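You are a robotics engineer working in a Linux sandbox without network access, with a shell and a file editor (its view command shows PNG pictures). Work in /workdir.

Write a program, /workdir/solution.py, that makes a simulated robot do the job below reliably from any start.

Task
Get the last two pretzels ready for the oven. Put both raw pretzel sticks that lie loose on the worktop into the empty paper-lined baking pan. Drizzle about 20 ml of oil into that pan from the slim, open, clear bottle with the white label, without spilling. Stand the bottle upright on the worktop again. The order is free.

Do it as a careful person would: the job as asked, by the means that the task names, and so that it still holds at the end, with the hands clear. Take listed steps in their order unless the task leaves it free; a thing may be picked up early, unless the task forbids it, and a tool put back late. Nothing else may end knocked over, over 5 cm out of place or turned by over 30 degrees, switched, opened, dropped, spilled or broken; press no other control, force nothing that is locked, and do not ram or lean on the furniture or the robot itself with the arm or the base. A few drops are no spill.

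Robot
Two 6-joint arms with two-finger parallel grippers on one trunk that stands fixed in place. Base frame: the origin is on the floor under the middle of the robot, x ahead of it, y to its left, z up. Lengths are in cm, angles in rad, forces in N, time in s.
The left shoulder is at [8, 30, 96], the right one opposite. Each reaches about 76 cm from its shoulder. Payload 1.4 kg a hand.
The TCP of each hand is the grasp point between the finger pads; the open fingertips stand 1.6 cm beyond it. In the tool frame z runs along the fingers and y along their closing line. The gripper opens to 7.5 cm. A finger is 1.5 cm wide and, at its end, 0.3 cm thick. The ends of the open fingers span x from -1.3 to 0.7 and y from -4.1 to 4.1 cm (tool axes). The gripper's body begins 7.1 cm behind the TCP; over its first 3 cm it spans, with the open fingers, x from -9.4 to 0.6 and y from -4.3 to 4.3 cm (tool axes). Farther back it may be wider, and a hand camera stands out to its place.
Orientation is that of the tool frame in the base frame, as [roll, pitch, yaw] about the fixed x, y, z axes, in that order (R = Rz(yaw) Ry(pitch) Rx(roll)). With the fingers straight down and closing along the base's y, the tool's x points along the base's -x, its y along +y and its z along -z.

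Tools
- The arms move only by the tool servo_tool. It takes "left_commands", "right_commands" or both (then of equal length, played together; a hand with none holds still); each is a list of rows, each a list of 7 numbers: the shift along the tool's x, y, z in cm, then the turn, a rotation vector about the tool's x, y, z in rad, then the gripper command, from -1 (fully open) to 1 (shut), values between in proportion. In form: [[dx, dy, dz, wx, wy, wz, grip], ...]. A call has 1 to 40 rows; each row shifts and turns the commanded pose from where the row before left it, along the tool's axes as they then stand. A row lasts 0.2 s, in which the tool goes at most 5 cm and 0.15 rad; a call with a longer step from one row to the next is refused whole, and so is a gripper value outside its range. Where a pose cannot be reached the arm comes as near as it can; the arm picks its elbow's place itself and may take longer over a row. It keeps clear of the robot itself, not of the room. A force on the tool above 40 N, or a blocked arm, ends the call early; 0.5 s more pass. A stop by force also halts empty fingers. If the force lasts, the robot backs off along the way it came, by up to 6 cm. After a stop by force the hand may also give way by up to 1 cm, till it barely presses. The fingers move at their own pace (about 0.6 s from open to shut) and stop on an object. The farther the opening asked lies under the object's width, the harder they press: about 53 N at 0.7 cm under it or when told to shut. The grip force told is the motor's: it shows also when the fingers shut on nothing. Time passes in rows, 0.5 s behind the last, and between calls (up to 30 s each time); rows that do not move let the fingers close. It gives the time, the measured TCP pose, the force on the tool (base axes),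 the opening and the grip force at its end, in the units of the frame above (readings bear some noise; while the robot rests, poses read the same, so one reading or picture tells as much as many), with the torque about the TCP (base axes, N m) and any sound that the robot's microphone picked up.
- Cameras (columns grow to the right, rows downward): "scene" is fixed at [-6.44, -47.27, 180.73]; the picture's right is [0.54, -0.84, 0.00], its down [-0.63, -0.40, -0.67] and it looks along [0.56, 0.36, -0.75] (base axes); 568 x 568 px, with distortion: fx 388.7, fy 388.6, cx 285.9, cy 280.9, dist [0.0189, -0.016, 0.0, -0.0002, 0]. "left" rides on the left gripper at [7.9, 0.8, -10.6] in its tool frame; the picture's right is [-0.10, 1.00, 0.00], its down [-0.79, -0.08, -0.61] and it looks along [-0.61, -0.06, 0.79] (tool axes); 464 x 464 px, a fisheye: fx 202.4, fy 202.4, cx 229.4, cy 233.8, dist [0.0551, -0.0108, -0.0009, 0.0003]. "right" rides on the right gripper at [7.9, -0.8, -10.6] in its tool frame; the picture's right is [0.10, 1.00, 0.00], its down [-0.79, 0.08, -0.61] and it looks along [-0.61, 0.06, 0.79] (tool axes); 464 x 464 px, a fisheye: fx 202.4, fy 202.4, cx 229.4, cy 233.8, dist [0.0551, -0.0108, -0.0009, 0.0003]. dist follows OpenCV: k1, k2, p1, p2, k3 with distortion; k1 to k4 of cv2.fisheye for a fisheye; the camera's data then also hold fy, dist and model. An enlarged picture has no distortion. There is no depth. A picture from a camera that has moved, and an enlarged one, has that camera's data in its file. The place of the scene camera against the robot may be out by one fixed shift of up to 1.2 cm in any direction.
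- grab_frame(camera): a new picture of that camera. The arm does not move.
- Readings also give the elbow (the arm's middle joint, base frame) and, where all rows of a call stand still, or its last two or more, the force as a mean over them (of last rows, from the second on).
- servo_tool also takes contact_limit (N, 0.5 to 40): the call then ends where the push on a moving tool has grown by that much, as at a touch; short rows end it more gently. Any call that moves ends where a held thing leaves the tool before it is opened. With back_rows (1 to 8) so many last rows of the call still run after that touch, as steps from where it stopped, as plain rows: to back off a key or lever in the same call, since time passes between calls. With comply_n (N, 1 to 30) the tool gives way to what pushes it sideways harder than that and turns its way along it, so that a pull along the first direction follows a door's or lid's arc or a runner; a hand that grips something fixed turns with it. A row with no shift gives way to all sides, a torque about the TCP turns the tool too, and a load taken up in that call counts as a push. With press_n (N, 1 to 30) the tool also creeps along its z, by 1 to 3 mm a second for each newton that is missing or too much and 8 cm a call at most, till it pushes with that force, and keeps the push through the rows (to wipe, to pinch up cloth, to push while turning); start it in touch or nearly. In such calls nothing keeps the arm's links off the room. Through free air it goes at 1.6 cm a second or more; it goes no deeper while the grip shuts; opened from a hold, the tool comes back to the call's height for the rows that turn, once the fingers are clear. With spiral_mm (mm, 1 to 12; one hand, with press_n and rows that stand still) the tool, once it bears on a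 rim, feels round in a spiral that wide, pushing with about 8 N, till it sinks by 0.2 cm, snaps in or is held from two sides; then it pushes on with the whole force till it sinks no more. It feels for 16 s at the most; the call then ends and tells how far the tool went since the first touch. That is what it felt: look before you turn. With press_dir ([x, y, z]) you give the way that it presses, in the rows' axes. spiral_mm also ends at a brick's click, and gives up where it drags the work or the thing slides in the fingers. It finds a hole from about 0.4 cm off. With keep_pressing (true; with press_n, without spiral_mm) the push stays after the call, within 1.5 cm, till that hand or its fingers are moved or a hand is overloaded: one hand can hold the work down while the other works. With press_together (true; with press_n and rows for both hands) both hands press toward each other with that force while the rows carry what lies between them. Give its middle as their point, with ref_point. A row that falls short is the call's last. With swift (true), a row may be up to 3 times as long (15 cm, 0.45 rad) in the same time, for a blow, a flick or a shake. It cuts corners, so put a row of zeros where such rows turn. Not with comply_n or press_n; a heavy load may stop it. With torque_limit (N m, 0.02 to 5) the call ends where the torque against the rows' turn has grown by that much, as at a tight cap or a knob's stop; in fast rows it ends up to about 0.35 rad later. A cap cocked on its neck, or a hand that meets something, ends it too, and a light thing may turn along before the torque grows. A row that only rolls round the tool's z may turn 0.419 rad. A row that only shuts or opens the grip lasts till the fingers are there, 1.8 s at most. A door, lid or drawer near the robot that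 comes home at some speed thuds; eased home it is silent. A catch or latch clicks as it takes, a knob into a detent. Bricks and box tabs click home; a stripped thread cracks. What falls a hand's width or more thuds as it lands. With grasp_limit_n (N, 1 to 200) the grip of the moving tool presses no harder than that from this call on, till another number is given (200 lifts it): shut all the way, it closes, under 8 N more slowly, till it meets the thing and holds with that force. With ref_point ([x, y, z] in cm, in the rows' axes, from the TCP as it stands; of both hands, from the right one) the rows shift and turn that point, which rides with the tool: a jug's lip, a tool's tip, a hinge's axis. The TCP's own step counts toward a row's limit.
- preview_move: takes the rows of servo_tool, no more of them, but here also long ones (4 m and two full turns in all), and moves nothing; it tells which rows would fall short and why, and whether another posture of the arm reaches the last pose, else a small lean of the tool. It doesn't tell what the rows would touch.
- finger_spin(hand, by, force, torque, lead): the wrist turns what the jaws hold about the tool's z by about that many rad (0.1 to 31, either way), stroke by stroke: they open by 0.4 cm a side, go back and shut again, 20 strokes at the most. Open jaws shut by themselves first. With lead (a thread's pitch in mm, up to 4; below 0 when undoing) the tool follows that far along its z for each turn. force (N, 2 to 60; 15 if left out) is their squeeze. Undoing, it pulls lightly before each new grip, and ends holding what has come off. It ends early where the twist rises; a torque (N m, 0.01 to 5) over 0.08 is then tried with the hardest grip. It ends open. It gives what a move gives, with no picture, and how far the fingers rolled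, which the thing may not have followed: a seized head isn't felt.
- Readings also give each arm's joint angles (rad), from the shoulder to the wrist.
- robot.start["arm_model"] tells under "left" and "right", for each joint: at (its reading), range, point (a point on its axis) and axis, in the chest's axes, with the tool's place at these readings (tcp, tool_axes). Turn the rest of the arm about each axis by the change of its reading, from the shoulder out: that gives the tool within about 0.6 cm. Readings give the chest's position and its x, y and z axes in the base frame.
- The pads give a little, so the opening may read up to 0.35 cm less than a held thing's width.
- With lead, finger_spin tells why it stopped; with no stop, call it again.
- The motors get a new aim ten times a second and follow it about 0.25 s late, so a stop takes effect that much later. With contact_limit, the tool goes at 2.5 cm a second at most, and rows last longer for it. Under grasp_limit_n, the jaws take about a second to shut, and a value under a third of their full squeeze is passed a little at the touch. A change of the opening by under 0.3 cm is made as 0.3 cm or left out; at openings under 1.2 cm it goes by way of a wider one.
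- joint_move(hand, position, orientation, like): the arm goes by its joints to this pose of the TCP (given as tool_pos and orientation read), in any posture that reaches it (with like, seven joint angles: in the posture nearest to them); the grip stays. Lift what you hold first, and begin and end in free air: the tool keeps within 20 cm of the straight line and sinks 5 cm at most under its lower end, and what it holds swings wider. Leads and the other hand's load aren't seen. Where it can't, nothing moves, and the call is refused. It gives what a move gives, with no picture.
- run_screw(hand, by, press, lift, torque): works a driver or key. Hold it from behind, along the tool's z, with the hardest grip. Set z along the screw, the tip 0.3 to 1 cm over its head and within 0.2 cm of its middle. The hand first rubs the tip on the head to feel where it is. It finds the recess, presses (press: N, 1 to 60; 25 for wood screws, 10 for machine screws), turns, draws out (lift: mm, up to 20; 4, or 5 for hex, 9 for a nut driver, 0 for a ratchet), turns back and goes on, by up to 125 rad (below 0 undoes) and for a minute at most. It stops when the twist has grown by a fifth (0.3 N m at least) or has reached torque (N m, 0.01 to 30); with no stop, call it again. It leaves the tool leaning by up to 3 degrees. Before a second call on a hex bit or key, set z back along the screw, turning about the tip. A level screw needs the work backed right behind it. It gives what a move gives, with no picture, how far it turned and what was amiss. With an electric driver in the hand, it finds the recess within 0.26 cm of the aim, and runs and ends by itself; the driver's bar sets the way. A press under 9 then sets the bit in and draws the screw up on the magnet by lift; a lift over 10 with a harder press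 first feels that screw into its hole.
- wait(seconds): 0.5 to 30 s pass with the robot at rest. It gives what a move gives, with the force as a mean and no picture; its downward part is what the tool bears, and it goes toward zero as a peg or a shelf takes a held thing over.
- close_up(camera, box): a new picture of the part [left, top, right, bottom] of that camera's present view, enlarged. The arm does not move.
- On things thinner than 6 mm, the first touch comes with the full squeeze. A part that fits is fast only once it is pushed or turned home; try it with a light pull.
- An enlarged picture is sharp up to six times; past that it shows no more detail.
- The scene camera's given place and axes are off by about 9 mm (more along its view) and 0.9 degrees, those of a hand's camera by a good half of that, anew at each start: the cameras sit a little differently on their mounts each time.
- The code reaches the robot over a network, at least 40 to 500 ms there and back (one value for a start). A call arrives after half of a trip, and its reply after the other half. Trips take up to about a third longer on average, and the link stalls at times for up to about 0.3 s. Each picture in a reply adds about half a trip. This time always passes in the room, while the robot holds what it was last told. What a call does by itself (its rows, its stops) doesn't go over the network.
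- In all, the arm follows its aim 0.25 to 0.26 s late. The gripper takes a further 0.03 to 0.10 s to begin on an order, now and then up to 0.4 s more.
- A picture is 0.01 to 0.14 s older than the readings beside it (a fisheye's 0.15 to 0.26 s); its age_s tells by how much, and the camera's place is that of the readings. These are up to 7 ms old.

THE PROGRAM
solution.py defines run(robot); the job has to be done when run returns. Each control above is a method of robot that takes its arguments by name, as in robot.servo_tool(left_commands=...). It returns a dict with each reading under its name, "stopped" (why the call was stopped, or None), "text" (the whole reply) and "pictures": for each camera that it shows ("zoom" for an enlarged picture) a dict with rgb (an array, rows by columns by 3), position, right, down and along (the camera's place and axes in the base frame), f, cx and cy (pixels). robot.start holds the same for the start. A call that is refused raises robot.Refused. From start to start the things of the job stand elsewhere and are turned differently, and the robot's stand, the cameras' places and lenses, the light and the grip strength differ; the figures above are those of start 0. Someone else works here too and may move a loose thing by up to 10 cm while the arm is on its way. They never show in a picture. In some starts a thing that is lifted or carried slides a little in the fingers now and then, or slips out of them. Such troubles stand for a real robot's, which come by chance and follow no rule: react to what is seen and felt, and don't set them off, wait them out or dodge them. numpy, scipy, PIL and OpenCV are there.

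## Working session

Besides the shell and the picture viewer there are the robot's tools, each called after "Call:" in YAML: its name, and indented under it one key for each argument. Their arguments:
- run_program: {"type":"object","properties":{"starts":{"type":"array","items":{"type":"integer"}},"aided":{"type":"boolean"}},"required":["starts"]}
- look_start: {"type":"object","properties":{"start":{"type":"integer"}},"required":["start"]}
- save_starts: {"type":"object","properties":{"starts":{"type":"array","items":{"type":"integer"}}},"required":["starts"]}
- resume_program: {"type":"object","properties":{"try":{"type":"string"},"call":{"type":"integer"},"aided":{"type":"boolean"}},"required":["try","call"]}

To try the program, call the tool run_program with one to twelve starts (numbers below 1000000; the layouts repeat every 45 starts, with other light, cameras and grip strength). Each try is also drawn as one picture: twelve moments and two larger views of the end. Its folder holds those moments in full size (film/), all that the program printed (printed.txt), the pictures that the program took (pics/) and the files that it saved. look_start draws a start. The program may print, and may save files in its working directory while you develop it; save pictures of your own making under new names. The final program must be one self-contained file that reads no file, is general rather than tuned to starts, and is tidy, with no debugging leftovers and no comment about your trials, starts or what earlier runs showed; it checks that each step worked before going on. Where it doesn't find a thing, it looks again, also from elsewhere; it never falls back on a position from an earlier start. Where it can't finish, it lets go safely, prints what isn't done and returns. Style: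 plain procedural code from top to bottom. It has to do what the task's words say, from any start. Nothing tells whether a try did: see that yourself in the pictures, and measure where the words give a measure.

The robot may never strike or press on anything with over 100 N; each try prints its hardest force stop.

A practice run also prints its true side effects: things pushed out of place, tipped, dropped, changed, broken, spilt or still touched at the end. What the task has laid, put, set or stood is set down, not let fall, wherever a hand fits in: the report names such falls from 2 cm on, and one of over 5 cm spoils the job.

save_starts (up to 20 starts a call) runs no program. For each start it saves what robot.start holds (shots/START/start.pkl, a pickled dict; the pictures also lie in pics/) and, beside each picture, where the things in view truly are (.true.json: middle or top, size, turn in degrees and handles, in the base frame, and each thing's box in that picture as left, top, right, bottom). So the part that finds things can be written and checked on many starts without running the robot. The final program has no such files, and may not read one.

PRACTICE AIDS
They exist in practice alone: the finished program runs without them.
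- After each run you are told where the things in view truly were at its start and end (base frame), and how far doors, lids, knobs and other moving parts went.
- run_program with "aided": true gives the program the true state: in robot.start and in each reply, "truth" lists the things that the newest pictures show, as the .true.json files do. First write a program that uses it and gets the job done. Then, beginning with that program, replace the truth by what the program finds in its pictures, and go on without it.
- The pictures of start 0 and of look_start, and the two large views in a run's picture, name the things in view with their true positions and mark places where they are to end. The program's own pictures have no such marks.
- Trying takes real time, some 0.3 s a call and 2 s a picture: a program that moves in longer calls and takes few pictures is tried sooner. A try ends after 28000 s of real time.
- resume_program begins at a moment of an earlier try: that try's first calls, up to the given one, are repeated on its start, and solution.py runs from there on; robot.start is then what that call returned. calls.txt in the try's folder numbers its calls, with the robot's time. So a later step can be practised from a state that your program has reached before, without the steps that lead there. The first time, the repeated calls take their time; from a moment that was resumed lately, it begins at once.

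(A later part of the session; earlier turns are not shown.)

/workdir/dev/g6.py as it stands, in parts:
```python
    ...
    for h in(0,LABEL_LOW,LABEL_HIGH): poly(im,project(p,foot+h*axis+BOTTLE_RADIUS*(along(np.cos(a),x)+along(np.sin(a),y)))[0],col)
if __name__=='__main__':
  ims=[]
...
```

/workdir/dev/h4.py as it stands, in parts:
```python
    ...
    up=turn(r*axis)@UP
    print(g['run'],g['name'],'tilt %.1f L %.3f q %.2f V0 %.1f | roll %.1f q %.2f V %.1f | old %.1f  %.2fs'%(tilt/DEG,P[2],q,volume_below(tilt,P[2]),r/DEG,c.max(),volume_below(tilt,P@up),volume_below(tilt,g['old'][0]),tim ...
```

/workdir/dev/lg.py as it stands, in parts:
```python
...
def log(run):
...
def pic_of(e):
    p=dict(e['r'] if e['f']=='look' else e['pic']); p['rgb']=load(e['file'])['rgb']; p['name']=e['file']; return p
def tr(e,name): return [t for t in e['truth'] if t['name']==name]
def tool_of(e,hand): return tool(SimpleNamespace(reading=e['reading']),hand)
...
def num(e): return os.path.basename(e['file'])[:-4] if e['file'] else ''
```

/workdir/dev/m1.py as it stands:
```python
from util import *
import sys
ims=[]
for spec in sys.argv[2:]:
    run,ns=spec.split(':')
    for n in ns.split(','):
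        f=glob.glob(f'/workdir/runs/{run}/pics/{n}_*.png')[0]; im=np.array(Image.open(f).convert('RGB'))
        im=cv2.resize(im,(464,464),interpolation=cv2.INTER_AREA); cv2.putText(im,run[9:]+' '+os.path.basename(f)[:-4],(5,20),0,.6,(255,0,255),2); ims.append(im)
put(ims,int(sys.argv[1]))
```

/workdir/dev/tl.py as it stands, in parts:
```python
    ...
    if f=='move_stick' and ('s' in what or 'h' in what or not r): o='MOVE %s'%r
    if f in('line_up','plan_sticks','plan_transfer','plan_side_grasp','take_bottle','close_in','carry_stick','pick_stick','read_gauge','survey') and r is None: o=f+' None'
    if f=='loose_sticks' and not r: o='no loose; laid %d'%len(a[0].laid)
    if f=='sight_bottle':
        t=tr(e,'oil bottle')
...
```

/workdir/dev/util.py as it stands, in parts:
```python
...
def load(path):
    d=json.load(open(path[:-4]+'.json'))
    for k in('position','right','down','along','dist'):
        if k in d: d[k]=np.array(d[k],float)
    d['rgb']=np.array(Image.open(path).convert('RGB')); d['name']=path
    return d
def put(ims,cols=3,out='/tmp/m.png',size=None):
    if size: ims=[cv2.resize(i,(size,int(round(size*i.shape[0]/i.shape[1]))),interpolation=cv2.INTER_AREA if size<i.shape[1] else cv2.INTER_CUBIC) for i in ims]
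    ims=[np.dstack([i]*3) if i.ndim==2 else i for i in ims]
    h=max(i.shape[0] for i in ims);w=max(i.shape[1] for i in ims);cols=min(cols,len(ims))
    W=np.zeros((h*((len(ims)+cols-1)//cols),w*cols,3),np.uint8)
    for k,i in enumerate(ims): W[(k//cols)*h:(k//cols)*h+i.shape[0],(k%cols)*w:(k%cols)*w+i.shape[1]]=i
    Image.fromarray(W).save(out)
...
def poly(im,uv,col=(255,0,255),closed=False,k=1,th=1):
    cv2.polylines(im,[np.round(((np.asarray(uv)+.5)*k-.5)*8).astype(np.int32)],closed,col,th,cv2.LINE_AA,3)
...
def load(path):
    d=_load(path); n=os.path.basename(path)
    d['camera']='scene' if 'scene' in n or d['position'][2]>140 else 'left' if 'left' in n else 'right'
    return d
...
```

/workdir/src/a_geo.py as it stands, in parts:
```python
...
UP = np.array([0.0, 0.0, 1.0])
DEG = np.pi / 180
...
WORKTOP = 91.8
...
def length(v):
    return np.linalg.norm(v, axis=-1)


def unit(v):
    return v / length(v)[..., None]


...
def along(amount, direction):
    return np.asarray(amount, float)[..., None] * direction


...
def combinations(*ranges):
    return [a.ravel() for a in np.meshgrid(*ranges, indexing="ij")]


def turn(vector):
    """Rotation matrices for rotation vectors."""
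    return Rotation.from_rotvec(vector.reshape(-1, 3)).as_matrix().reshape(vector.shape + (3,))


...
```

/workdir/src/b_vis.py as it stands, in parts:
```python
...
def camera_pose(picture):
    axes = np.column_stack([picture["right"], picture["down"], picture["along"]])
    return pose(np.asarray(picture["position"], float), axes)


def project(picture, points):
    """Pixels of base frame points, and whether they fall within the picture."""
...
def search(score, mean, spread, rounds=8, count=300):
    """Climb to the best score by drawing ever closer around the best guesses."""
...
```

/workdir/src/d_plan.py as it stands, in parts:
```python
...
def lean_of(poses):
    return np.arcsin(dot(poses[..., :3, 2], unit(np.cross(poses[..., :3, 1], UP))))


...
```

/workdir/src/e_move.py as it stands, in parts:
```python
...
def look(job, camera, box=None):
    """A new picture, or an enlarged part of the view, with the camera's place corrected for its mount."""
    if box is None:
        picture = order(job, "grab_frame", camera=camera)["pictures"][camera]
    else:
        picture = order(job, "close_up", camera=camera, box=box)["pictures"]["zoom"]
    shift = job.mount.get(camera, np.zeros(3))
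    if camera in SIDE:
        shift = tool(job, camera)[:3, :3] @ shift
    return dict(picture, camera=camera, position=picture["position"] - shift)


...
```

```bash
cd /workdir && cat > dev/k1.py <<'E'
from lg import *
G=[]
for run in sorted(d.split('/')[-2] for d in glob.glob('/workdir/runs/%s/log.pkl'%sys.argv[1])):
    L=log(run); grasp=0; portion=0; home=None
    for e in L:
        if e['f']=='take_bottle' and e['r'] is not None: grasp+=1; home=e['r'].home
        if e['f']=='pour_portion': portion+=1
        if e['f']=='track_bottle': hold=e['a'][1]
        if e['f']=='near_shore':
            t=tr(e,'oil bottle')
            G.append(dict(run=run[9:],name=num(e)[:3],file=e['file'],pic=pic_of(e),foot=e['a'][1],axis=e['a'][2],old=e['r'],true=t[0] if t else None,grasp=grasp,portion=portion,home=home,side=hold.spout.side,hand=hold.hand,tool=tool_of(e,hold.hand),t=e['t'],spout=hold.spout))
pickle.dump(G,open(sys.argv[2],'wb'))
print(len(G)); print(G[0]['true'])
for g in G:
    if g['old'][1]<0.5: print(g['run'],g['name'],g['grasp'],g['portion'],g['side'],'%.2f'%g['old'][1],end=' | ')
E
OMP_NUM_THREADS=1 python3 dev/k1.py '011_start*' /tmp/g11.pkl
```

```text
103
{'name': 'oil bottle', 'centre': [52.6, -33.6, 105.2], 'size': [6.4, 6.1, 20.7], 'yaw': 143.0, 'tilt': 66, 'foot_top_z': [97.0, 113.4]}
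48 130 1 0 1 0.19 | 48 140 1 1 1 0.35 | 48 142 1 1 1 0.34 | 48 145 1 1 1 0.41 | 48 148 1 1 1 0.06 | 48 157 1 1 1 0.36 | 48 160 1 1 1 0.36 | 48 164 1 1 1 0.05 | 49 130 1 0 1 0.45 | 54 121 1 0 1 0.49 | 64 172 2 0 1 0.25 | 64 175 2 0 1 0.36 | 64 179 2 0 1 0.46 | 64 181 2 0 1 0.45 | 64 187 2 1 1 0.26 | 64 191 2 1 1 0.30 | 64 194 2 1 1 0.44 | 64 200 2 2 1 0.27 | 64 203 2 2 1 0.42 | 64 207 2 2 1 0.35 | 64 210 2 2 1 0.25 | 64 218 2 2 1 0.23 | 64 221 2 2 1 0.40 | 64 224 2 2 1 0.36 | 64 236 2 2 -1 0.39 | 64 243 2 2 -1 0.39 | 64 245 2 2 -1 0.39 | 64 248 2 2 -1 0.39 | 64 251 2 2 -1 0.49 | 64 257 2 3 -1 0.43 | 
```

```bash
cd /workdir && python3 dev/m1.py 4 011_start48:123,127,130,133,140,145,148,172 011_start64:172,175,179,194,233,236,239,257
```

```text
(no output)
```

View /tmp/m.png

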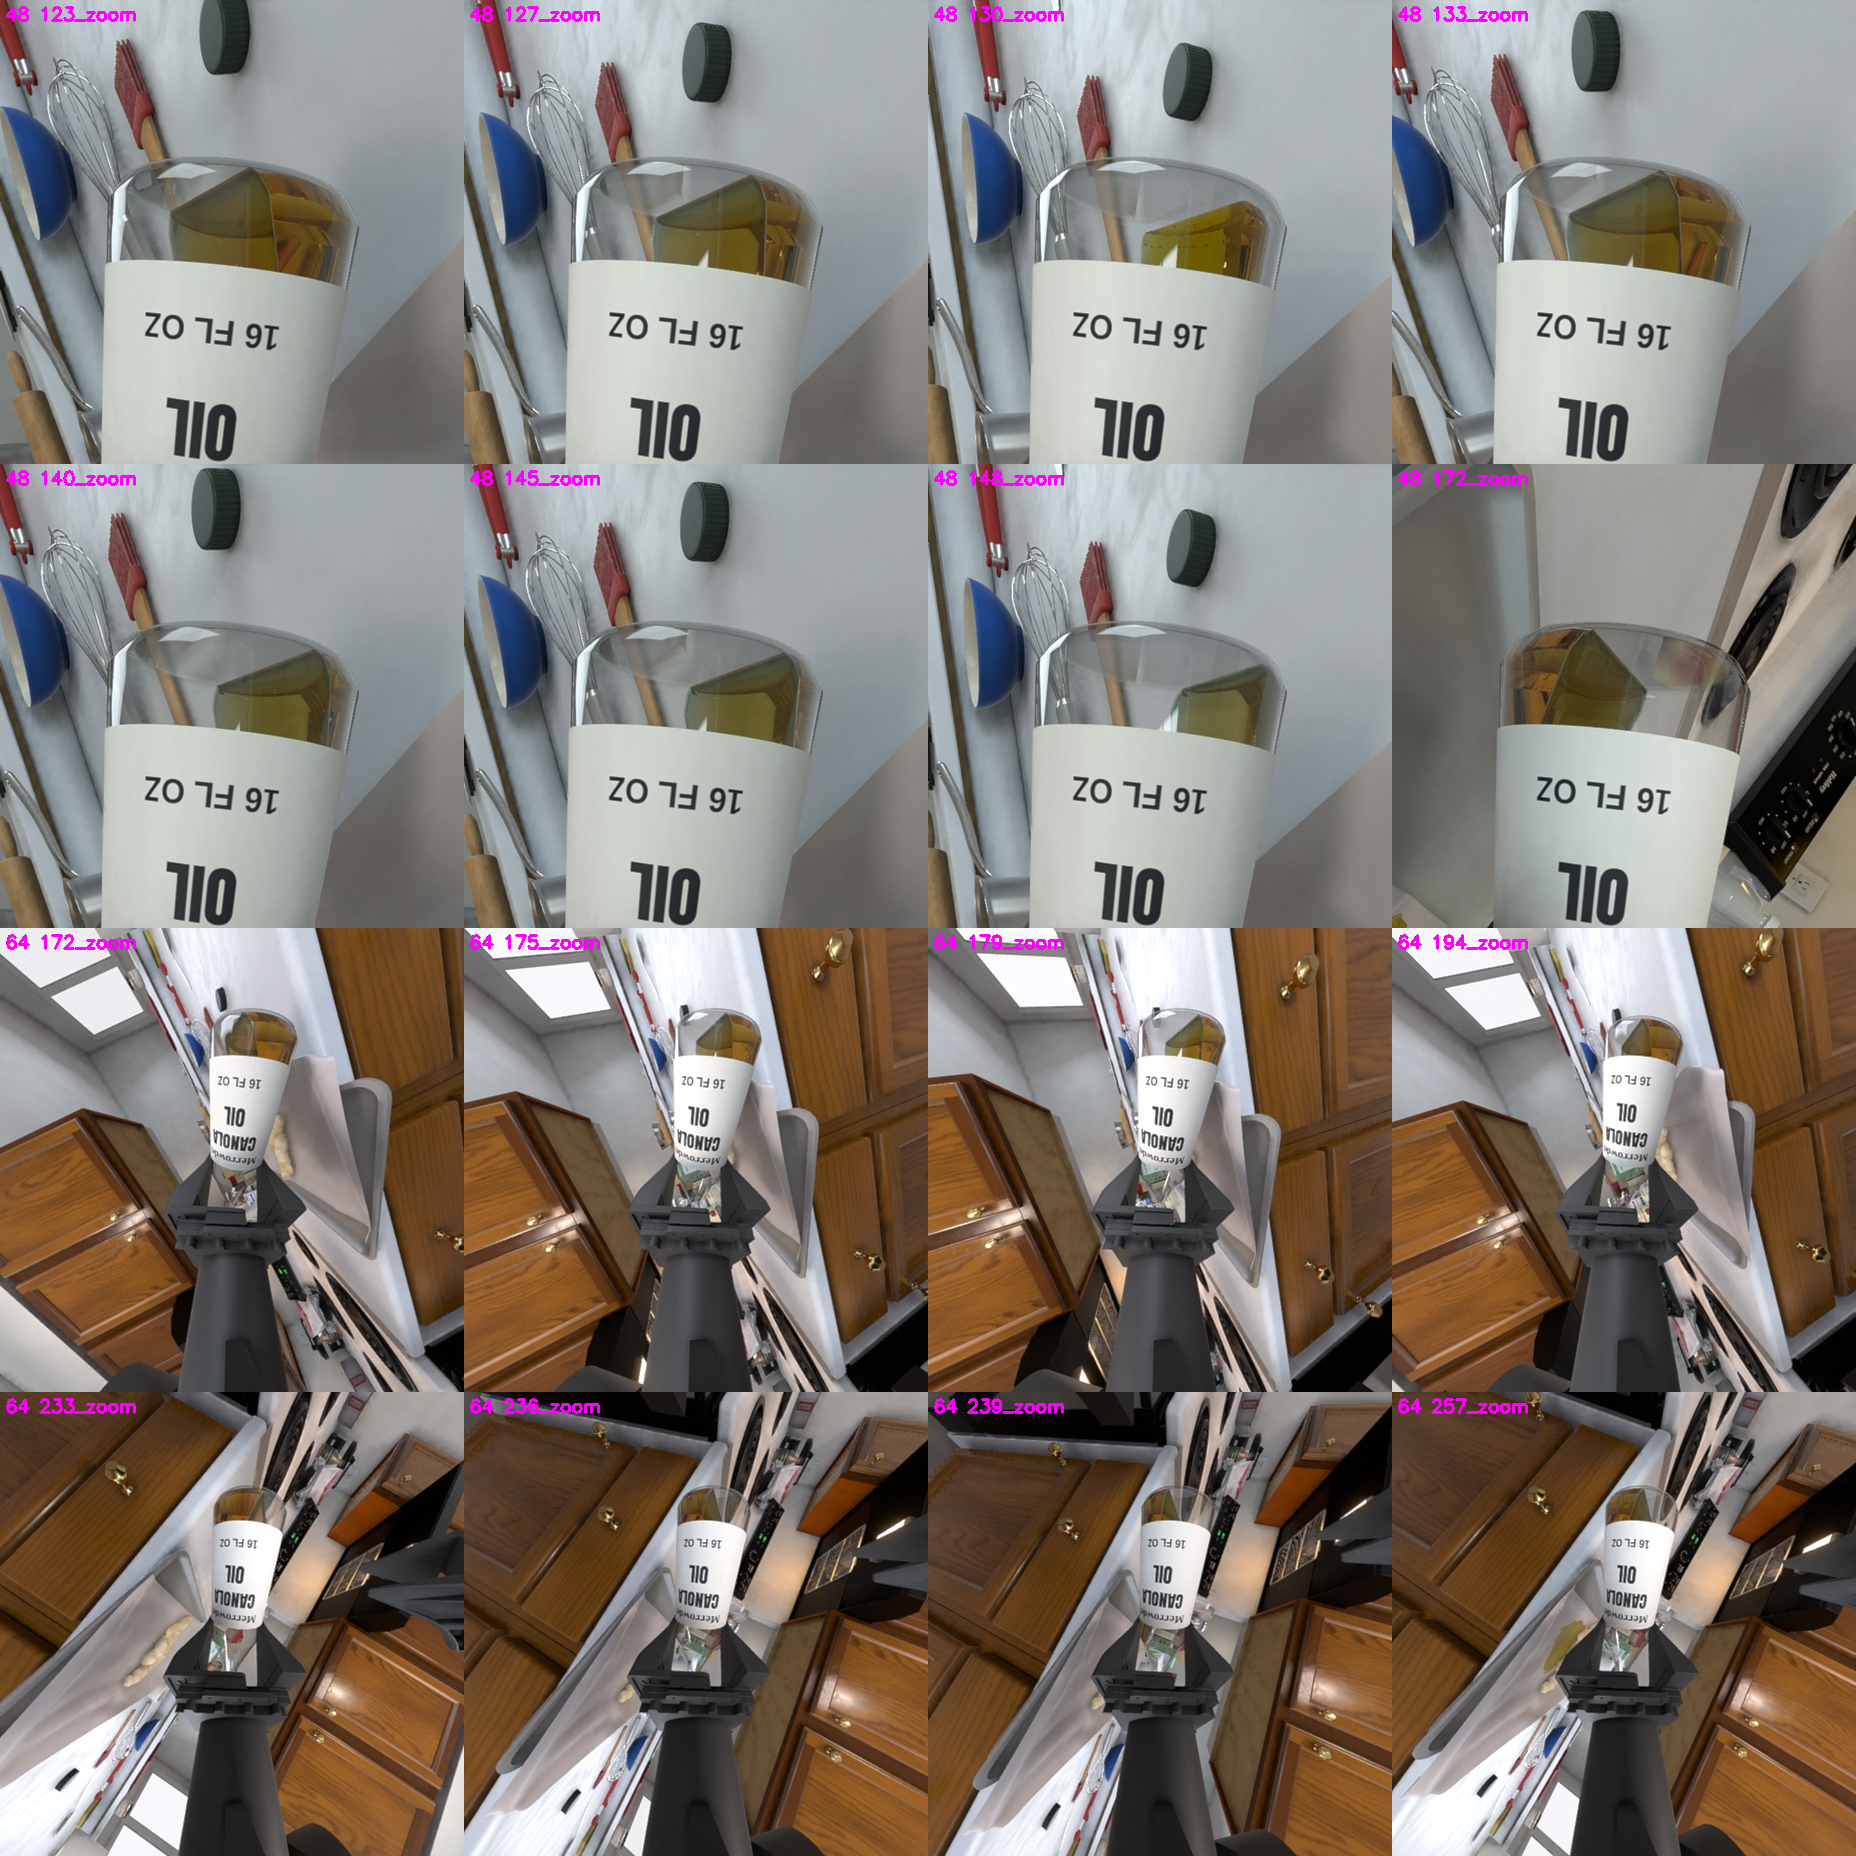

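```bash
cd /workdir && cat > /tmp/a.py <<'E'
import sys; sys.path.insert(0,'/workdir/dev')
from lg import *
for run in sorted(d.split('/')[-2] for d in glob.glob('/workdir/runs/011_start*/log.pkl')):
    L=log(run); last=None
    for e in L:
        if e['f']=='look': last=e
        if e['f']=='take_bottle' and e['r'] is not None:
            h=e['r']; print(run,h.hand,h.box,np.round(h.seen[:3,3],1),'home',h.home[:3,3],'lean',h.home[:2,2]/DEG, 'f %.0f'%last['r']['f'],last['r']['cx'],last['r']['cy'])
E
OMP_NUM_THREADS=1 python3 /tmp/a.py; OMP_NUM_THREADS=1 python3 dev/tl.py '011_start64' b 110 225
```

```text
011_start45 right [169, 81, 309, 221] [ 0.9 -7.1 12.2] home [ 56.2 -57.3  93.1] lean [0.2 2.7] f 518 198.2 496.7
011_start46 right [158, 60, 312, 213] [ 0.5 -7.3 10.8] home [ 45.5 -21.6  90.9] lean [ 3.1 -1. ] f 433 213.5 508.4
011_start48 right [163, 63, 312, 211] [ 0.7 -7.6 11.3] home [ 56.3 -40.9  92.7] lean [-1.2 -4.6] f 451 204.9 514.9
011_start49 right [168, 67, 311, 210] [ 0.8 -7.7 11.5] home [ 35.6 -25.5  92.2] lean [ 1.9 -0.7] f 473 197.7 519.8
011_start50 right [162, 62, 315, 215] [ 0.7 -7.3 11. ] home [ 51.8 -55.2  93.1] lean [-3.3  2.8] f 435 202.2 504.4
011_start51 right [164, 72, 308, 216] [ 0.6 -7.3 11.9] home [ 44.9 -33.6  90.8] lean [1.7 4. ] f 486 209.3 506.8
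011_start52 right [161, 63, 318, 219] [ 0.8 -7.1 10.6] home [ 50.8 -57.2  92.3] lean [0.3 2.4] f 429 199.3 495.2
011_start53 right [167, 49, 333, 216] [ 1.3 -7.   9.6] home [ 40.9 -63.4  92.8] lean [-2.2  2.1] f 363 170.2 495.9
011_start54 right [165, 41, 321, 197] [ 1.1 -8.1 10.3] home [ 57.  -38.1  91.6] lean [-0.9  1.1] f 370 190.0 532.0
011_start64 right [169, 0, 339, 170] [ 1.5 -8.8  8. ] home [73.  -0.  91.3] lean [-2.4  1.2] f 108 231.8 231.8
011_start64 right [170, 0, 341, 171] [ 1.5 -8.8  7.8] home [72.8  0.4 91.3] lean [-2.   0.4] f 108 231.8 231.8
== 011_start64
 77 123.6 sight close_in 091_left err [ 0.5  0.5 -1.5] lean [-0.3 -0.2] q [0.66]
 81 128.2 sight close_in 096_left err [ 1.1  0.5 -1.2] lean [3.4 0.1] q [0.65]
 83 132.4 close_in None
 83 132.4 plan_side_grasp None
 83 132.4 take_bottle None
 92 148.4 sight close_in 109_right err [ 0.8 -0.9 -1.4] lean [-0.6  1.9] q [0.68]
 96 152.3 sight close_in 113_right err [ 1.2 -0.3 -1.2] lean [1.8 3.3] q [0.66]
100 155.7 sight close_in 117_right err [ 0.7 -0.1 -0.8] lean [0.5 2.5] q [0.65]
105 161.4 refit take_bottle 124_zoom [0.72, 0.75] [1.45, -8.82, 8.01]
106 164.8 STOP ['carry_bottle', 'glide', 'persist'] stopped in row 3 (right hand): the held thing left the tool; the comma
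108 166.1 refit carry_bottle 128_zoom [0.31, 0.47] [1.38, -9.2, 2.34]
113 171.4 sight stand_bottle 132_right err [ 0.7 -0.4 -1.4] lean [1.  3.4] q [0.6]
117 177.5 survey None
126 195.5 sight close_in 147_right err [ 0.9 -0.2 -1.5] lean [0.1 2.4] q [0.7]
130 200.0 sight close_in 151_right err [ 1.1  0.  -1.1] lean [1. 3.] q [0.63]
134 203.3 sight close_in 155_right err [ 0.7 -0.1 -0.8] lean [-0.9  1.8] q [0.64]
139 209.4 refit take_bottle 162_zoom [0.74, 0.75] [1.5, -8.81, 7.84]
144 215.8 refit carry_bottle 167_zoom [0.7, 0.7] [1.55, -9.18, 7.96]
149 223.3 read_gauge None
```

```bash
cd /workdir && python3 -c "
import cv2; print(cv2.__version__); l=cv2.createLineSegmentDetector(); print(l)"; cat > dev/k2.py <<'E'
from lg import *
def rays(picture, pixels):
    """Directions, in the base frame, in which these pixels look."""
    flat = (pixels - [picture["cx"], picture["cy"]]) / [picture["f"], picture.get("fy", picture["f"])]
    radius = length(flat) + 1e-9
    if picture.get("model") == "fisheye":
        table = np.linspace(0, 1.5, 300)
        angle = np.interp(radius, table * np.polyval([*picture["dist"][::-1], 1], table ** 2), table)
    else:
        angle = np.arctan(radius)
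    return np.concatenate([along(np.sin(angle) / radius, flat), np.cos(angle)[..., None]], -1) @ camera_pose(picture)[:3, :3].T

def plumb(picture, show=False):
    grey = cv2.cvtColor(np.sqrt(picture["rgb"] * 255.0).astype(np.uint8), cv2.COLOR_RGB2GRAY)
    ends = cv2.createLineSegmentDetector().detect(grey)[0].reshape(-1, 2, 2).astype(float)
    a, b = np.moveaxis(rays(picture, ends), 1, 0)
    size, normal, middle = length(a - b), unit(np.cross(a, b)), unit(a + b)
    local = middle @ camera_pose(picture)[:3, :3]
    keep = (size > 0.05) & (local[:, 2] > 0.42) & ((local[:, 1] < -0.15) | (np.abs(local[:, 0]) > 0.62))
    size, normal, middle = size[keep], normal[keep], middle[keep]
    def room(g): return turn(g * [1, 1, 0]) @ turn(g * UP)
    def agree(g, blur):
        axes = room(g)
        off = (normal @ axes) ** 2 / np.maximum(1 - (middle @ axes) ** 2, 0.05)
        return np.exp(-0.5 * off / (blur ** 2 + (0.0015 / size[:, None]) ** 2))
    def score(g, blur): return agree(g, blur).max(-1) @ size
    g = np.column_stack(combinations(np.arange(-8, 8.1, 2), np.arange(-8, 8.1, 2), np.arange(-44, 45, 2))) * DEG
    guess = g[score(g, 0.025).argmax()]
    guess, _ = search(lambda g: score(g, 0.015), guess, [0.03] * 3, 5, 150)
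    guess, q = search(lambda g: score(g, 0.007), guess, [0.01] * 3, 5, 150)
    A=agree(guess[None],0.007)[0]
    if show:
        im=picture['rgb'].copy()
        for e,w in zip(ends[keep],A):
            poly(im,e,[(255,0,0),(0,255,0),(0,0,255)][w.argmax()] if w.max()>0.3 else (255,0,255))
        return im
    return guess, size@A, size.sum()
if __name__=='__main__':
    import time
    G=[g for g in pickle.load(open('/tmp/g11.pkl','rb')) if g['run']=='64']
    for g in G:
        t=time.time(); guess,q,tot=plumb(g['pic']); up=turn(guess*[1,1,0])@UP
        print(g['name'],'read %.1f true %s plumb %.1f'%(np.arccos(g['axis'][2])/DEG,g['true']['tilt'],np.arccos(g['axis']@up)/DEG),guess/DEG,q,'%.1f %.2fs'%(tot,time.time()-t))
    put([plumb(G[i]['pic'],True) for i in (0,2,-1)],3)
E
cd dev && OMP_NUM_THREADS=1 python3 k2.py
```

```text
4.12.0
< cv2.LineSegmentDetector 0x7f08bb558c10>
172 read 65.8 true 63 plumb 62.2 [ -4.1   1.1 -44.7] [6.9 0.7 2.3] 22.2 0.27s
175 read 74.5 true 72 plumb 71.0 [ -4.1   1.1 -44.6] [10.2  0.9  2. ] 24.9 0.16s
179 read 80.7 true 77 plumb 77.1 [ -4.2   1.3 -44.7] [12.2  0.8  2.2] 24.5 0.17s
181 read 80.7 true 77 plumb 77.2 [ -4.1   1.2 -44.7] [11.3  0.5  2.3] 25.1 0.13s
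187 read 81.9 true 77 plumb 78.5 [-4.1  1.2 45.1] [ 0.3 12.   2.7] 25.1 0.13s
191 read 67.1 true 62 plumb 63.6 [ -4.    1.  -44.8] [7.5 0.8 2.2] 21.2 0.11s
194 read 72.9 true 68 plumb 69.2 [ -4.3   1.3 -44.6] [8.7 1.1 2.1] 22.8 0.12s
200 read 79.4 true 75 plumb 76.0 [ -4.    1.2 -45. ] [12.4  0.5  1.9] 24.1 0.12s
203 read 68.0 true 64 plumb 64.6 [ -4.    1.2 -44.7] [9.6 1.1 2.6] 23.2 0.11s
207 read 72.6 true 68 plumb 69.0 [ -4.2   1.3 -44.6] [8.6 1.  2.4] 21.6 0.12s
210 read 80.3 true 76 plumb 76.7 [ -4.2   1.3 -44.6] [10.4  0.8  2.7] 24.4 0.12s
218 read 65.6 true 62 plumb 62.2 [ -4.1   1.3 -44.5] [5.2 0.7 2.4] 18.8 0.11s
221 read 74.0 true 70 plumb 70.4 [ -4.3   1.3 -44.5] [9.2 0.9 2.9] 23.4 0.11s
224 read 80.8 true 77 plumb 77.2 [ -4.2   1.3 -44.6] [10.9  0.6  2.5] 24.7 0.12s
233 read 65.4 true 67 plumb 66.3 [ -1.2  -0.7 -44.2] [6.6 1.4 3.8] 24.9 0.13s
236 read 74.6 true 76 plumb 75.3 [ -0.8  -0.6 -44. ] [8.2 1.5 4.3] 26.1 0.18s
239 read 79.9 true 81 plumb 80.7 [ -0.7  -0.7 -44.2] [9.6 1.6 3.8] 27.4 0.14s
243 read 69.3 true 71 plumb 70.2 [ -0.9  -0.7 -43.8] [7.9 1.8 4.1] 27.2 0.23s
245 read 69.3 true 71 plumb 70.1 [ -0.9  -0.7 -43.7] [7.7 1.8 4.1] 26.5 0.14s
248 read 72.8 true 74 plumb 73.6 [ -0.9  -0.7 -44. ] [8.7 1.6 4.2] 26.2 0.13s
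251 read 80.0 true 81 plumb 80.7 [ -0.7  -0.6 -44.2] [9.6 1.4 4.3] 27.5 0.16s
257 read 69.4 true 71 plumb 70.2 [ -0.9  -0.7 -43.7] [8.1 1.6 4.1] 26.0 0.14s
```

```bash
cd /workdir/dev && cat > k3.py <<'E'
from k2 import *
import time
ims=[]
for run in sorted(d.split('/')[-2] for d in glob.glob('/workdir/runs/011_start*/log.pkl')):
    L=log(run); out=[]; full=None
    for e in L:
        if e['f']=='look' and e['r'].get('model')=='fisheye':
            full=e
        if e['f']=='sight_bottle' and e['r'] and e['by'][-1]=='close_in':
            p=pic_of(full); g,q,tot=plumb(p); up=turn(g*[1,1,0])@UP
            print(run,num(full),'g',g/DEG,'q',q,'%.0f'%tot,'lean',e['r'][1][:2]/DEG,'resid',(e['r'][1]-up)[:2]/DEG)
    ims.append(plumb(p,True))
put(ims[:8],4)
E
OMP_NUM_THREADS=1 python3 k3.py
```

```text
011_start45 138_right g [-2.9 -1.4 -1.2] q [1.2 4.5 3. ] 19 lean [0.5 2.2] resid [ 1.9 -0.8]
011_start45 152_right g [-3.3 -0.9 -1.2] q [1.9 5.7 2.3] 21 lean [-0.   3.2] resid [ 0.9 -0.1]
011_start45 157_right g [-3.3 -1.2 -1.1] q [1.9 4.1 2. ] 17 lean [-0.4  3.5] resid [0.8 0.2]
011_start45 161_right g [-3.  -1.3 -1.8] q [1.5 3.2 2.5] 18 lean [1.7 1.7] resid [ 3.  -1.4]
011_start46 092_right g [1.2 3.  1.1] q [3.6 4.5 1.2] 23 lean [ 3.6 -1.9] resid [ 0.6 -0.7]
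011_start46 096_right g [ 1.1  2.7 -0.4] q [3.1 2.8 0.8] 18 lean [ 3.5 -1.2] resid [ 0.8 -0.1]
011_start46 114_right g [1.3 2.7 0.6] q [3.5 4.2 1.2] 22 lean [ 2.7 -1.5] resid [ 0.  -0.2]
011_start46 119_right g [ 1.1  2.7 -1.8] q [3.  3.5 1.2] 19 lean [ 2.7 -1.2] resid [ 0.  -0.1]
011_start46 123_right g [ 1.   2.5 -0.1] q [4.1 3.6 1.2] 20 lean [ 2.6 -1.1] resid [ 0.1 -0.1]
011_start48 098_right g [ 0.9  1.2 -1.2] q [1.9 3.9 0.9] 19 lean [ 0.8 -1.9] resid [-0.4 -1. ]
011_start48 102_right g [-0.2  0.6 20.3] q [0.5 2.5 1.1] 14 lean [ 0.5 -1.9] resid [-0.  -2.1]
011_start48 107_right g [ 2.   1.1 -0.9] q [1.4 2.3 1.3] 15 lean [-0.7 -4.1] resid [-1.8 -2. ]
011_start49 102_right g [ 2.   0.7 -0.7] q [1.3 6.6 2.1] 24 lean [ 1.  -1.9] resid [0.3 0.1]
011_start49 107_right g [ 2.   0.7 -0.4] q [1.4 5.1 1.7] 22 lean [ 0.5 -2.3] resid [-0.2 -0.4]
011_start49 112_right g [ 2.3  0.2 -0.3] q [1.4 4.4 1.5] 21 lean [ 1.8 -1.7] resid [1.6 0.5]
011_start50 139_right g [-1.7 -1.4 -1.9] q [1.  6.  2.8] 21 lean [-1.3  1.8] resid [0.1 0.1]
011_start50 145_right g [-1.6 -1.3 -2.1] q [0.9 5.  1.1] 16 lean [-2.8  2.3] resid [-1.5  0.7]
011_start50 149_right g [-1.3 -1.8 -1.3] q [0.8 3.  1. ] 13 lean [-2.2  1.8] resid [-0.4  0.5]
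011_start51 089_right g [-3.3  3.3  1.3] q [2.2 7.7 2.4] 26 lean [2.9 3.6] resid [-0.5  0.2]
011_start51 094_right g [-4.1  3.6  1.2] q [1.7 8.1 3.1] 25 lean [3.5 4.3] resid [-0.1  0.2]
011_start51 098_right g [-3.9  3.2  1.4] q [1.3 7.4 2.9] 23 lean [1.5 4.1] resid [-1.8  0.2]
011_start52 089_right g [-2.5 -0.9  0.2] q [1.  5.9 1.7] 19 lean [0.  2.7] resid [0.9 0.3]
011_start52 093_right g [-2.7  0.9  0. ] q [1.7 3.8 1. ] 16 lean [-0.6  2.9] resid [-1.5  0.2]
011_start52 098_right g [-1.4 -0.9 -8.1] q [1.3 1.7 0.8] 12 lean [0.2 2.7] resid [1.1 1.3]
011_start53 085_right g [-2.  -1.7  1.9] q [2.4 6.9 2.4] 26 lean [-2.4  2.1] resid [-0.7  0. ]
011_start53 089_right g [-2.1 -1.6  2.7] q [1.3 7.1 2.3] 22 lean [-1.4  2.2] resid [0.3 0.1]
011_start53 094_right g [-1.9 -1.4  2.8] q [1.2 7.2 1.8] 23 lean [-1.5  2. ] resid [-0.1  0.1]
011_start54 084_right g [-1.2  1.4  0.1] q [1.9 4.2 2.8] 21 lean [2.5 0.7] resid [ 1.1 -0.5]
011_start54 088_right g [-1.   1.3  0.2] q [1.2 3.8 2.9] 19 lean [1.3 1.8] resid [-0.   0.8]
011_start54 093_right g [-1.1  1.5 -0. ] q [1.4 3.6 3.5] 20 lean [0.7 1.1] resid [-0.8 -0. ]
011_start64 091_left g [ -0.1   2.5 -44.3] q [4.4 3.4 3.1] 20 lean [-0.3 -0.2] resid [-2.8 -0.4]
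011_start64 096_left g [ -0.    2.9 -44.2] q [3.4 3.  3.2] 20 lean [3.4 0.1] resid [0.5 0.1]
011_start64 109_right g [-3.1  1.5 44.7] q [1.8 4.3 3. ] 21 lean [-0.6  1.9] resid [-2.2 -1.2]
011_start64 113_right g [-3.4  1.7 44.8] q [1.5 3.8 2.8] 19 lean [1.8 3.3] resid [ 0.1 -0.1]
011_start64 117_right g [ -3.2   1.5 -45.1] q [3.2 1.6 3.6] 20 lean [0.5 2.5] resid [-1.1 -0.6]
011_start64 147_right g [-2.9  1.2 44.7] q [1.5 5.1 2.9] 22 lean [0.1 2.4] resid [-1.1 -0.5]
011_start64 151_right g [-3.   1.  44.9] q [1.7 5.  3.1] 22 lean [1. 3.] resid [ 0. -0.]
011_start64 155_right g [ -2.8   1.  -45.1] q [3.6 1.8 3.9] 21 lean [-0.9  1.8] resid [-1.9 -1.1]
```

View /tmp/m.png

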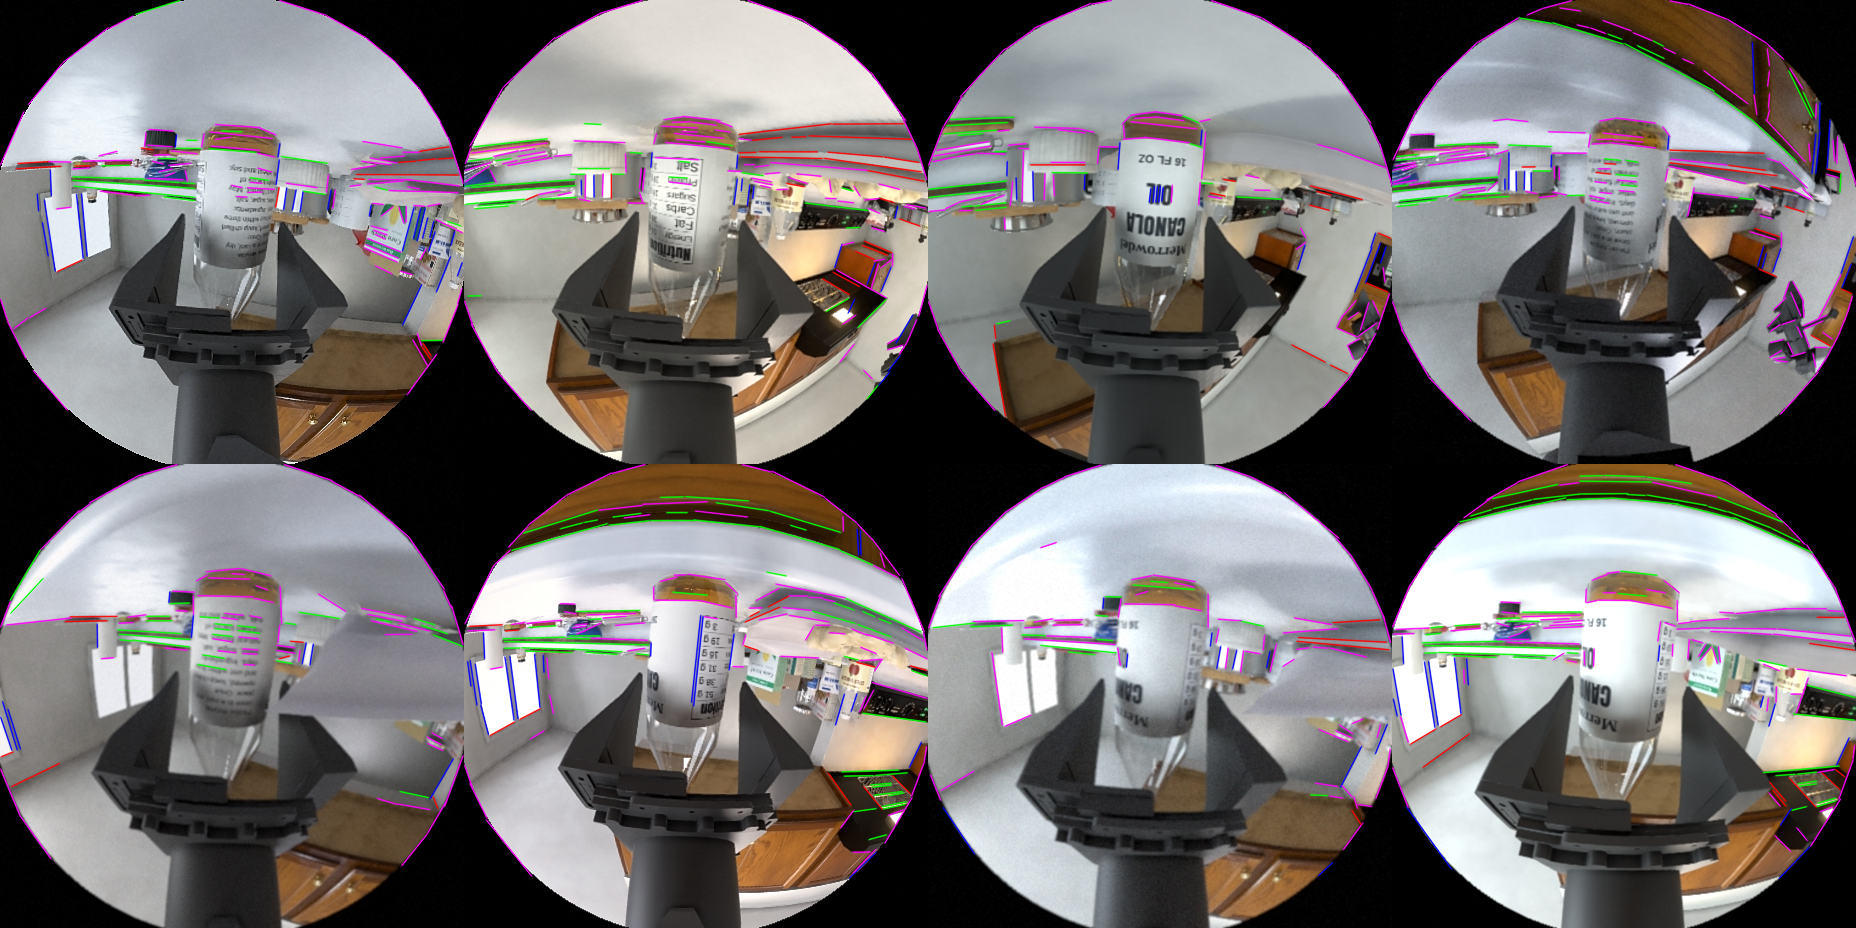

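```bash
cd /workdir/dev && cat > k4.py <<'E'
from lg import *
for run in sorted(d.split('/')[-2] for d in glob.glob('/workdir/runs/%s/log.pkl'%sys.argv[1])):
    L=log(run); row=[]; hand=None; t0=None
    for e in L:
        if e['f']!='order': continue
        k,r=e['k'],e['r']
        if k.get('grasp_limit_n',99)<10 and hand is None:
            hand='left' if 'left_commands' in k else 'right'; t0=r['time_s']; row=[]; T=tool_of(e,hand); head='%s %s lean %.0f cant %.0f:'%(run[9:],hand[0],lean_of(T)/DEG,np.arcsin(T[2,1])/DEG)
            P0=[t for t in r.get('truth',[]) if t['name']=='parchment sheet']
        if hand and (hand+'_commands') in k:
            T=tool_of(e,hand); S=[t for t in r.get('truth',[]) if t['name']=='pretzel stick']
            s='%.0fs z%.0f o%.2f'%(r['time_s']-t0,T[2,3]-WORKTOP,r[hand+'_opening'])
            if S:
                t=min(S,key=lambda t:length(T[:3,3]-t['centre'])); z=np.array(t['corners'])[:,2]
                s+=' [%.1f %.1f]'%(t['foot_top_z'][0]-T[2,3],t['foot_top_z'][1]-T[2,3]) if 'foot_top_z' in t else ' (%.1f %.1f)'%(z.min()-T[2,3],z.max()-T[2,3])
            row.append(s+('!' if r['stopped'] else ''))
            if k.get('grasp_limit_n')==200: print(head,' | '.join(row)); hand=None
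E
OMP_NUM_THREADS=1 python3 k4.py '011_start*'
```

```text
45 r lean 35 cant -26: 0s z3 o1.69 (-2.9 -2.1) | 2s z8 o1.32 (-5.9 -4.3) | 4s z12 o1.32 (-7.0 -4.8) | 6s z12 o1.28 (-7.6 -5.9)! | 11s z11 o1.28 (-7.3 -4.6) | 14s z6 o1.28 (-4.4 -3.4) | 15s z4 o1.28 (-2.8 -1.9) | 17s z4 o4.18 (-2.7 -1.8)
45 r lean 36 cant -15: 0s z3 o2.16 (-2.4 -1.9) | 3s z10 o1.50 (-6.8 -3.9) | 6s z11 o1.12 (-7.5 -4.7)! | 10s z11 o1.08 (-7.6 -4.4) | 13s z11 o1.08 (-7.9 -4.4) | 16s z5 o1.36 (-4.6 -2.0) | 17s z4 o1.36 (-3.3 -0.9) | 18s z4 o4.18 (-3.2 -0.8)
46 l lean -6 cant -3: 0s z2 o2.29 (-2.0 -1.0) | 3s z10 o1.60 (-5.7 -3.7) | 6s z13 o1.24 (-7.4 -4.8)! | 8s z12 o1.23 (-8.1 -5.5) | 11s z5 o1.24 (-3.7 -3.0) | 12s z4 o1.24 (-3.8 -2.5) | 14s z4 o4.24 (-3.5 -2.2)
46 l lean 12 cant 0: 0s z2 o2.13 (-1.8 -1.3) | 3s z11 o1.76 (-4.9 -4.3) | 6s z13 o1.40 (-6.9 -6.0) | 9s z12 o1.08 (-6.8 -6.0)! | 11s z6 o1.06 (-4.4 -3.9) | 13s z3 o1.06 (-2.1 -1.6) | 15s z3 o4.17 (-2.2 -1.6)
48 r lean 41 cant -6: 0s z3 o1.82 (-2.4 -1.8) | 3s z11 o1.31 (-6.0 -3.2) | 7s z10 o1.25 (-5.9 -4.7)! | 8s z11 o1.25 (-6.4 -4.8) | 11s z6 o1.25 (-5.0 -4.5) | 12s z4 o1.28 (-3.5 -3.2) | 13s z4 o4.16 (-3.2 -3.1)
49 l lean 0 cant -3: 0s z2 o2.30 (-1.7 -0.7) | 3s z11 o1.87 (-4.1 -3.1) | 6s z12 o1.50 (-5.8 -4.6) | 11s z12 o1.18 (-6.4 -4.7)! | 12s z5 o1.18 (-5.0 -4.1) | 14s z3 o1.22 (-2.0 -1.0) | 16s z3 o4.21 (-1.7 -1.2)
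49 l lean 6 cant 0: 0s z2 o1.98 (-1.5 -0.9) | 3s z10 o1.62 (-4.8 -2.7) | 7s z13 o1.58 (-6.4 -4.5) | 11s z6 o1.28 (-4.8 -3.8) | 13s z3 o1.30 (-2.1 -1.2) | 15s z3 o4.18 (-2.5 -1.5)
50 r lean 36 cant -30: 0s z3 o1.85 (-2.8 -1.9) | 2s z10 o1.48 (-6.9 -3.8) | 4s z9 o1.25 (-6.8 -4.2)! | 9s z11 o1.22 (-8.0 -2.9) | 12s z13 o1.22 (-9.1 -3.3) | 15s z6 o1.22 (-4.7 -3.5) | 16s z3 o1.22 (-1.7 -0.5) | 18s z3 o4.21 (-1.6 -0.3)
50 r lean 43 cant -12: 0s z2 o1.92 (-2.2 -1.7) | 2s z10 o1.56 (-5.6 -4.3) | 6s z9 o1.25 (-6.5 -4.7)! | 8s z13 o1.22 (-6.8 -5.1) | 11s z5 o1.22 (-4.0 -3.4) | 12s z4 o1.22 (-2.9 -2.5) | 14s z4 o4.21 (-2.9 -2.5)
51 l lean 37 cant 0: 0s z2 o1.78 (-1.9 -1.2) | 3s z11 o1.40 (-5.8 -4.0) | 7s z12 o1.39 (-7.3 -5.1) | 9s z10 o1.13 (-8.0 -6.3)! | 10s z7 o1.13 (-5.9 -4.5) | 12s z4 o1.15 (-3.2 -2.8) | 13s z5 o4.23 (-3.0 -2.1)
52 r lean 49 cant -21: 0s z2 o1.86 (-2.0 -1.5) | 3s z9 o1.77 (-6.2 -2.8) | 4s z12 o1.45 (-7.3 -3.0) | 9s z11 o1.13 (-7.3 -3.1)! | 10s z11 o1.13 (-7.0 -3.3) | 13s z6 o1.10 (-5.2 -3.6) | 15s z3 o1.13 (-2.9 -2.1) | 16s z3 o4.23 (-1.9 -1.6)
52 r lean 42 cant -9: 0s z2 o2.15 (-2.1 -1.5) | 3s z9 o1.45 (-6.7 -3.3) | 6s z10 o1.13 (-7.4 -3.3)! | 10s z11 o1.10 (-8.2 -3.8) | 13s z11 o1.10 (-7.4 -3.1) | 15s z5 o1.10 (-4.6 -2.5) | 17s z4 o1.10 (-3.0 -1.6) | 18s z4 o4.21 (-2.6 -1.7)
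53 r lean 0 cant 3: 0s z2 o2.24 (-1.7 -1.3) | 3s z10 o1.68 (-4.5 -2.2) | 7s z12 o1.36 (-6.2 -3.4) | 11s z5 o1.36 (-4.8 -3.5) | 13s z3 o1.36 (-2.8 -2.0) | 14s z3 o4.16 (-2.2 -1.6)
53 r lean -6 cant 9: 0s z2 o2.12 (-2.1 -1.1) | 3s z10 o1.68 (-4.2 -3.2) | 7s z11 o1.32 (-5.9 -4.7) | 11s z6 o1.28 (-5.1 -4.4) | 13s z3 o1.28 (-2.3 -1.3) | 14s z3 o4.20 (-2.2 -1.7)
54 l lean 36 cant 6: 0s z2 o1.91 (-1.7 -0.7) | 3s z10 o1.51 (-6.0 -3.0) | 4s z10 o1.20 (-5.5 -3.7)! | 8s z12 o1.14 (-6.6 -3.4) | 11s z5 o1.14 (-4.1 -3.1) | 12s z3 o1.15 (-1.6 -1.0) | 14s z2 o4.15 (-2.0 -1.0)
54 l lean 36 cant -0: 0s z2 o2.11 (-1.5 -0.8) | 3s z11 o1.57 (-4.7 -3.3) | 7s z12 o1.36 (-6.0 -3.0)! | 8s z11 o1.35 (-6.1 -3.3) | 11s z6 o1.35 (-4.8 -3.7) | 13s z3 o1.36 (-2.1 -0.6) | 14s z2 o4.15 (-1.3 -1.1)
64 l lean -6 cant -0: 0s z1 o2.16 (-1.3 -0.3) | 2s z10 o1.78 (-3.8 -2.5) | 6s z13 o1.42 (-4.8 -2.9) | 8s z12 o1.42 (-5.2 -3.1) | 10s z12 o1.10 (-5.6 -3.4)! | 12s z5 o1.10 (-3.2 -2.8) | 13s z3 o1.10 (-2.4 -1.0) | 14s z2 o4.21 (-1.8 -0.3)
64 l lean -6 cant -0: 0s z1 o2.18 (-1.1 -0.5) | 3s z10 o1.82 (-3.3 -1.0) | 7s z13 o1.49 (-4.7 -1.8) | 9s z5 o1.46 (-3.1 -1.8) | 10s z3 o1.48 (-2.2 -1.1) | 12s z3 o4.18 (-2.0 -0.7)
```

```bash
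cd /workdir/dev && cat > k5.py <<'E'
from lg import *
ims=[]
for run in ('011_start45','011_start46','011_start49','011_start52'):
    L=log(run); n=0
    for i,e in enumerate(L):
        if e['f']=='look' and 'carry_stick' in e['by'] and n<3:
            p=pic_of(e); n+=1
            if n==1: hand=p['camera']; T=tool_of(e,hand)
            uv,_=project(p,T[:3,3]-2*UP); r=int(max(30,13*p['f']/length(T[:3,3]-p['position']))) if n>1 else 120
            im=cv2.getRectSubPix(p['rgb'],(2*r,2*r),(float(uv[0]),float(uv[1])))
            im=cv2.resize(im,(400,400),interpolation=cv2.INTER_CUBIC)
            if p['camera']!='scene': im=im[::-1,::-1].copy()
            cv2.putText(im,run[9:]+' '+num(e),(5,20),0,.6,(255,0,255),2); ims.append(im)
put([ims[i] for i in (0,3,6,9,1,4,7,10,2,5,8,11)],4)
E
OMP_NUM_THREADS=1 python3 k5.py
```

```text
(no output)
```

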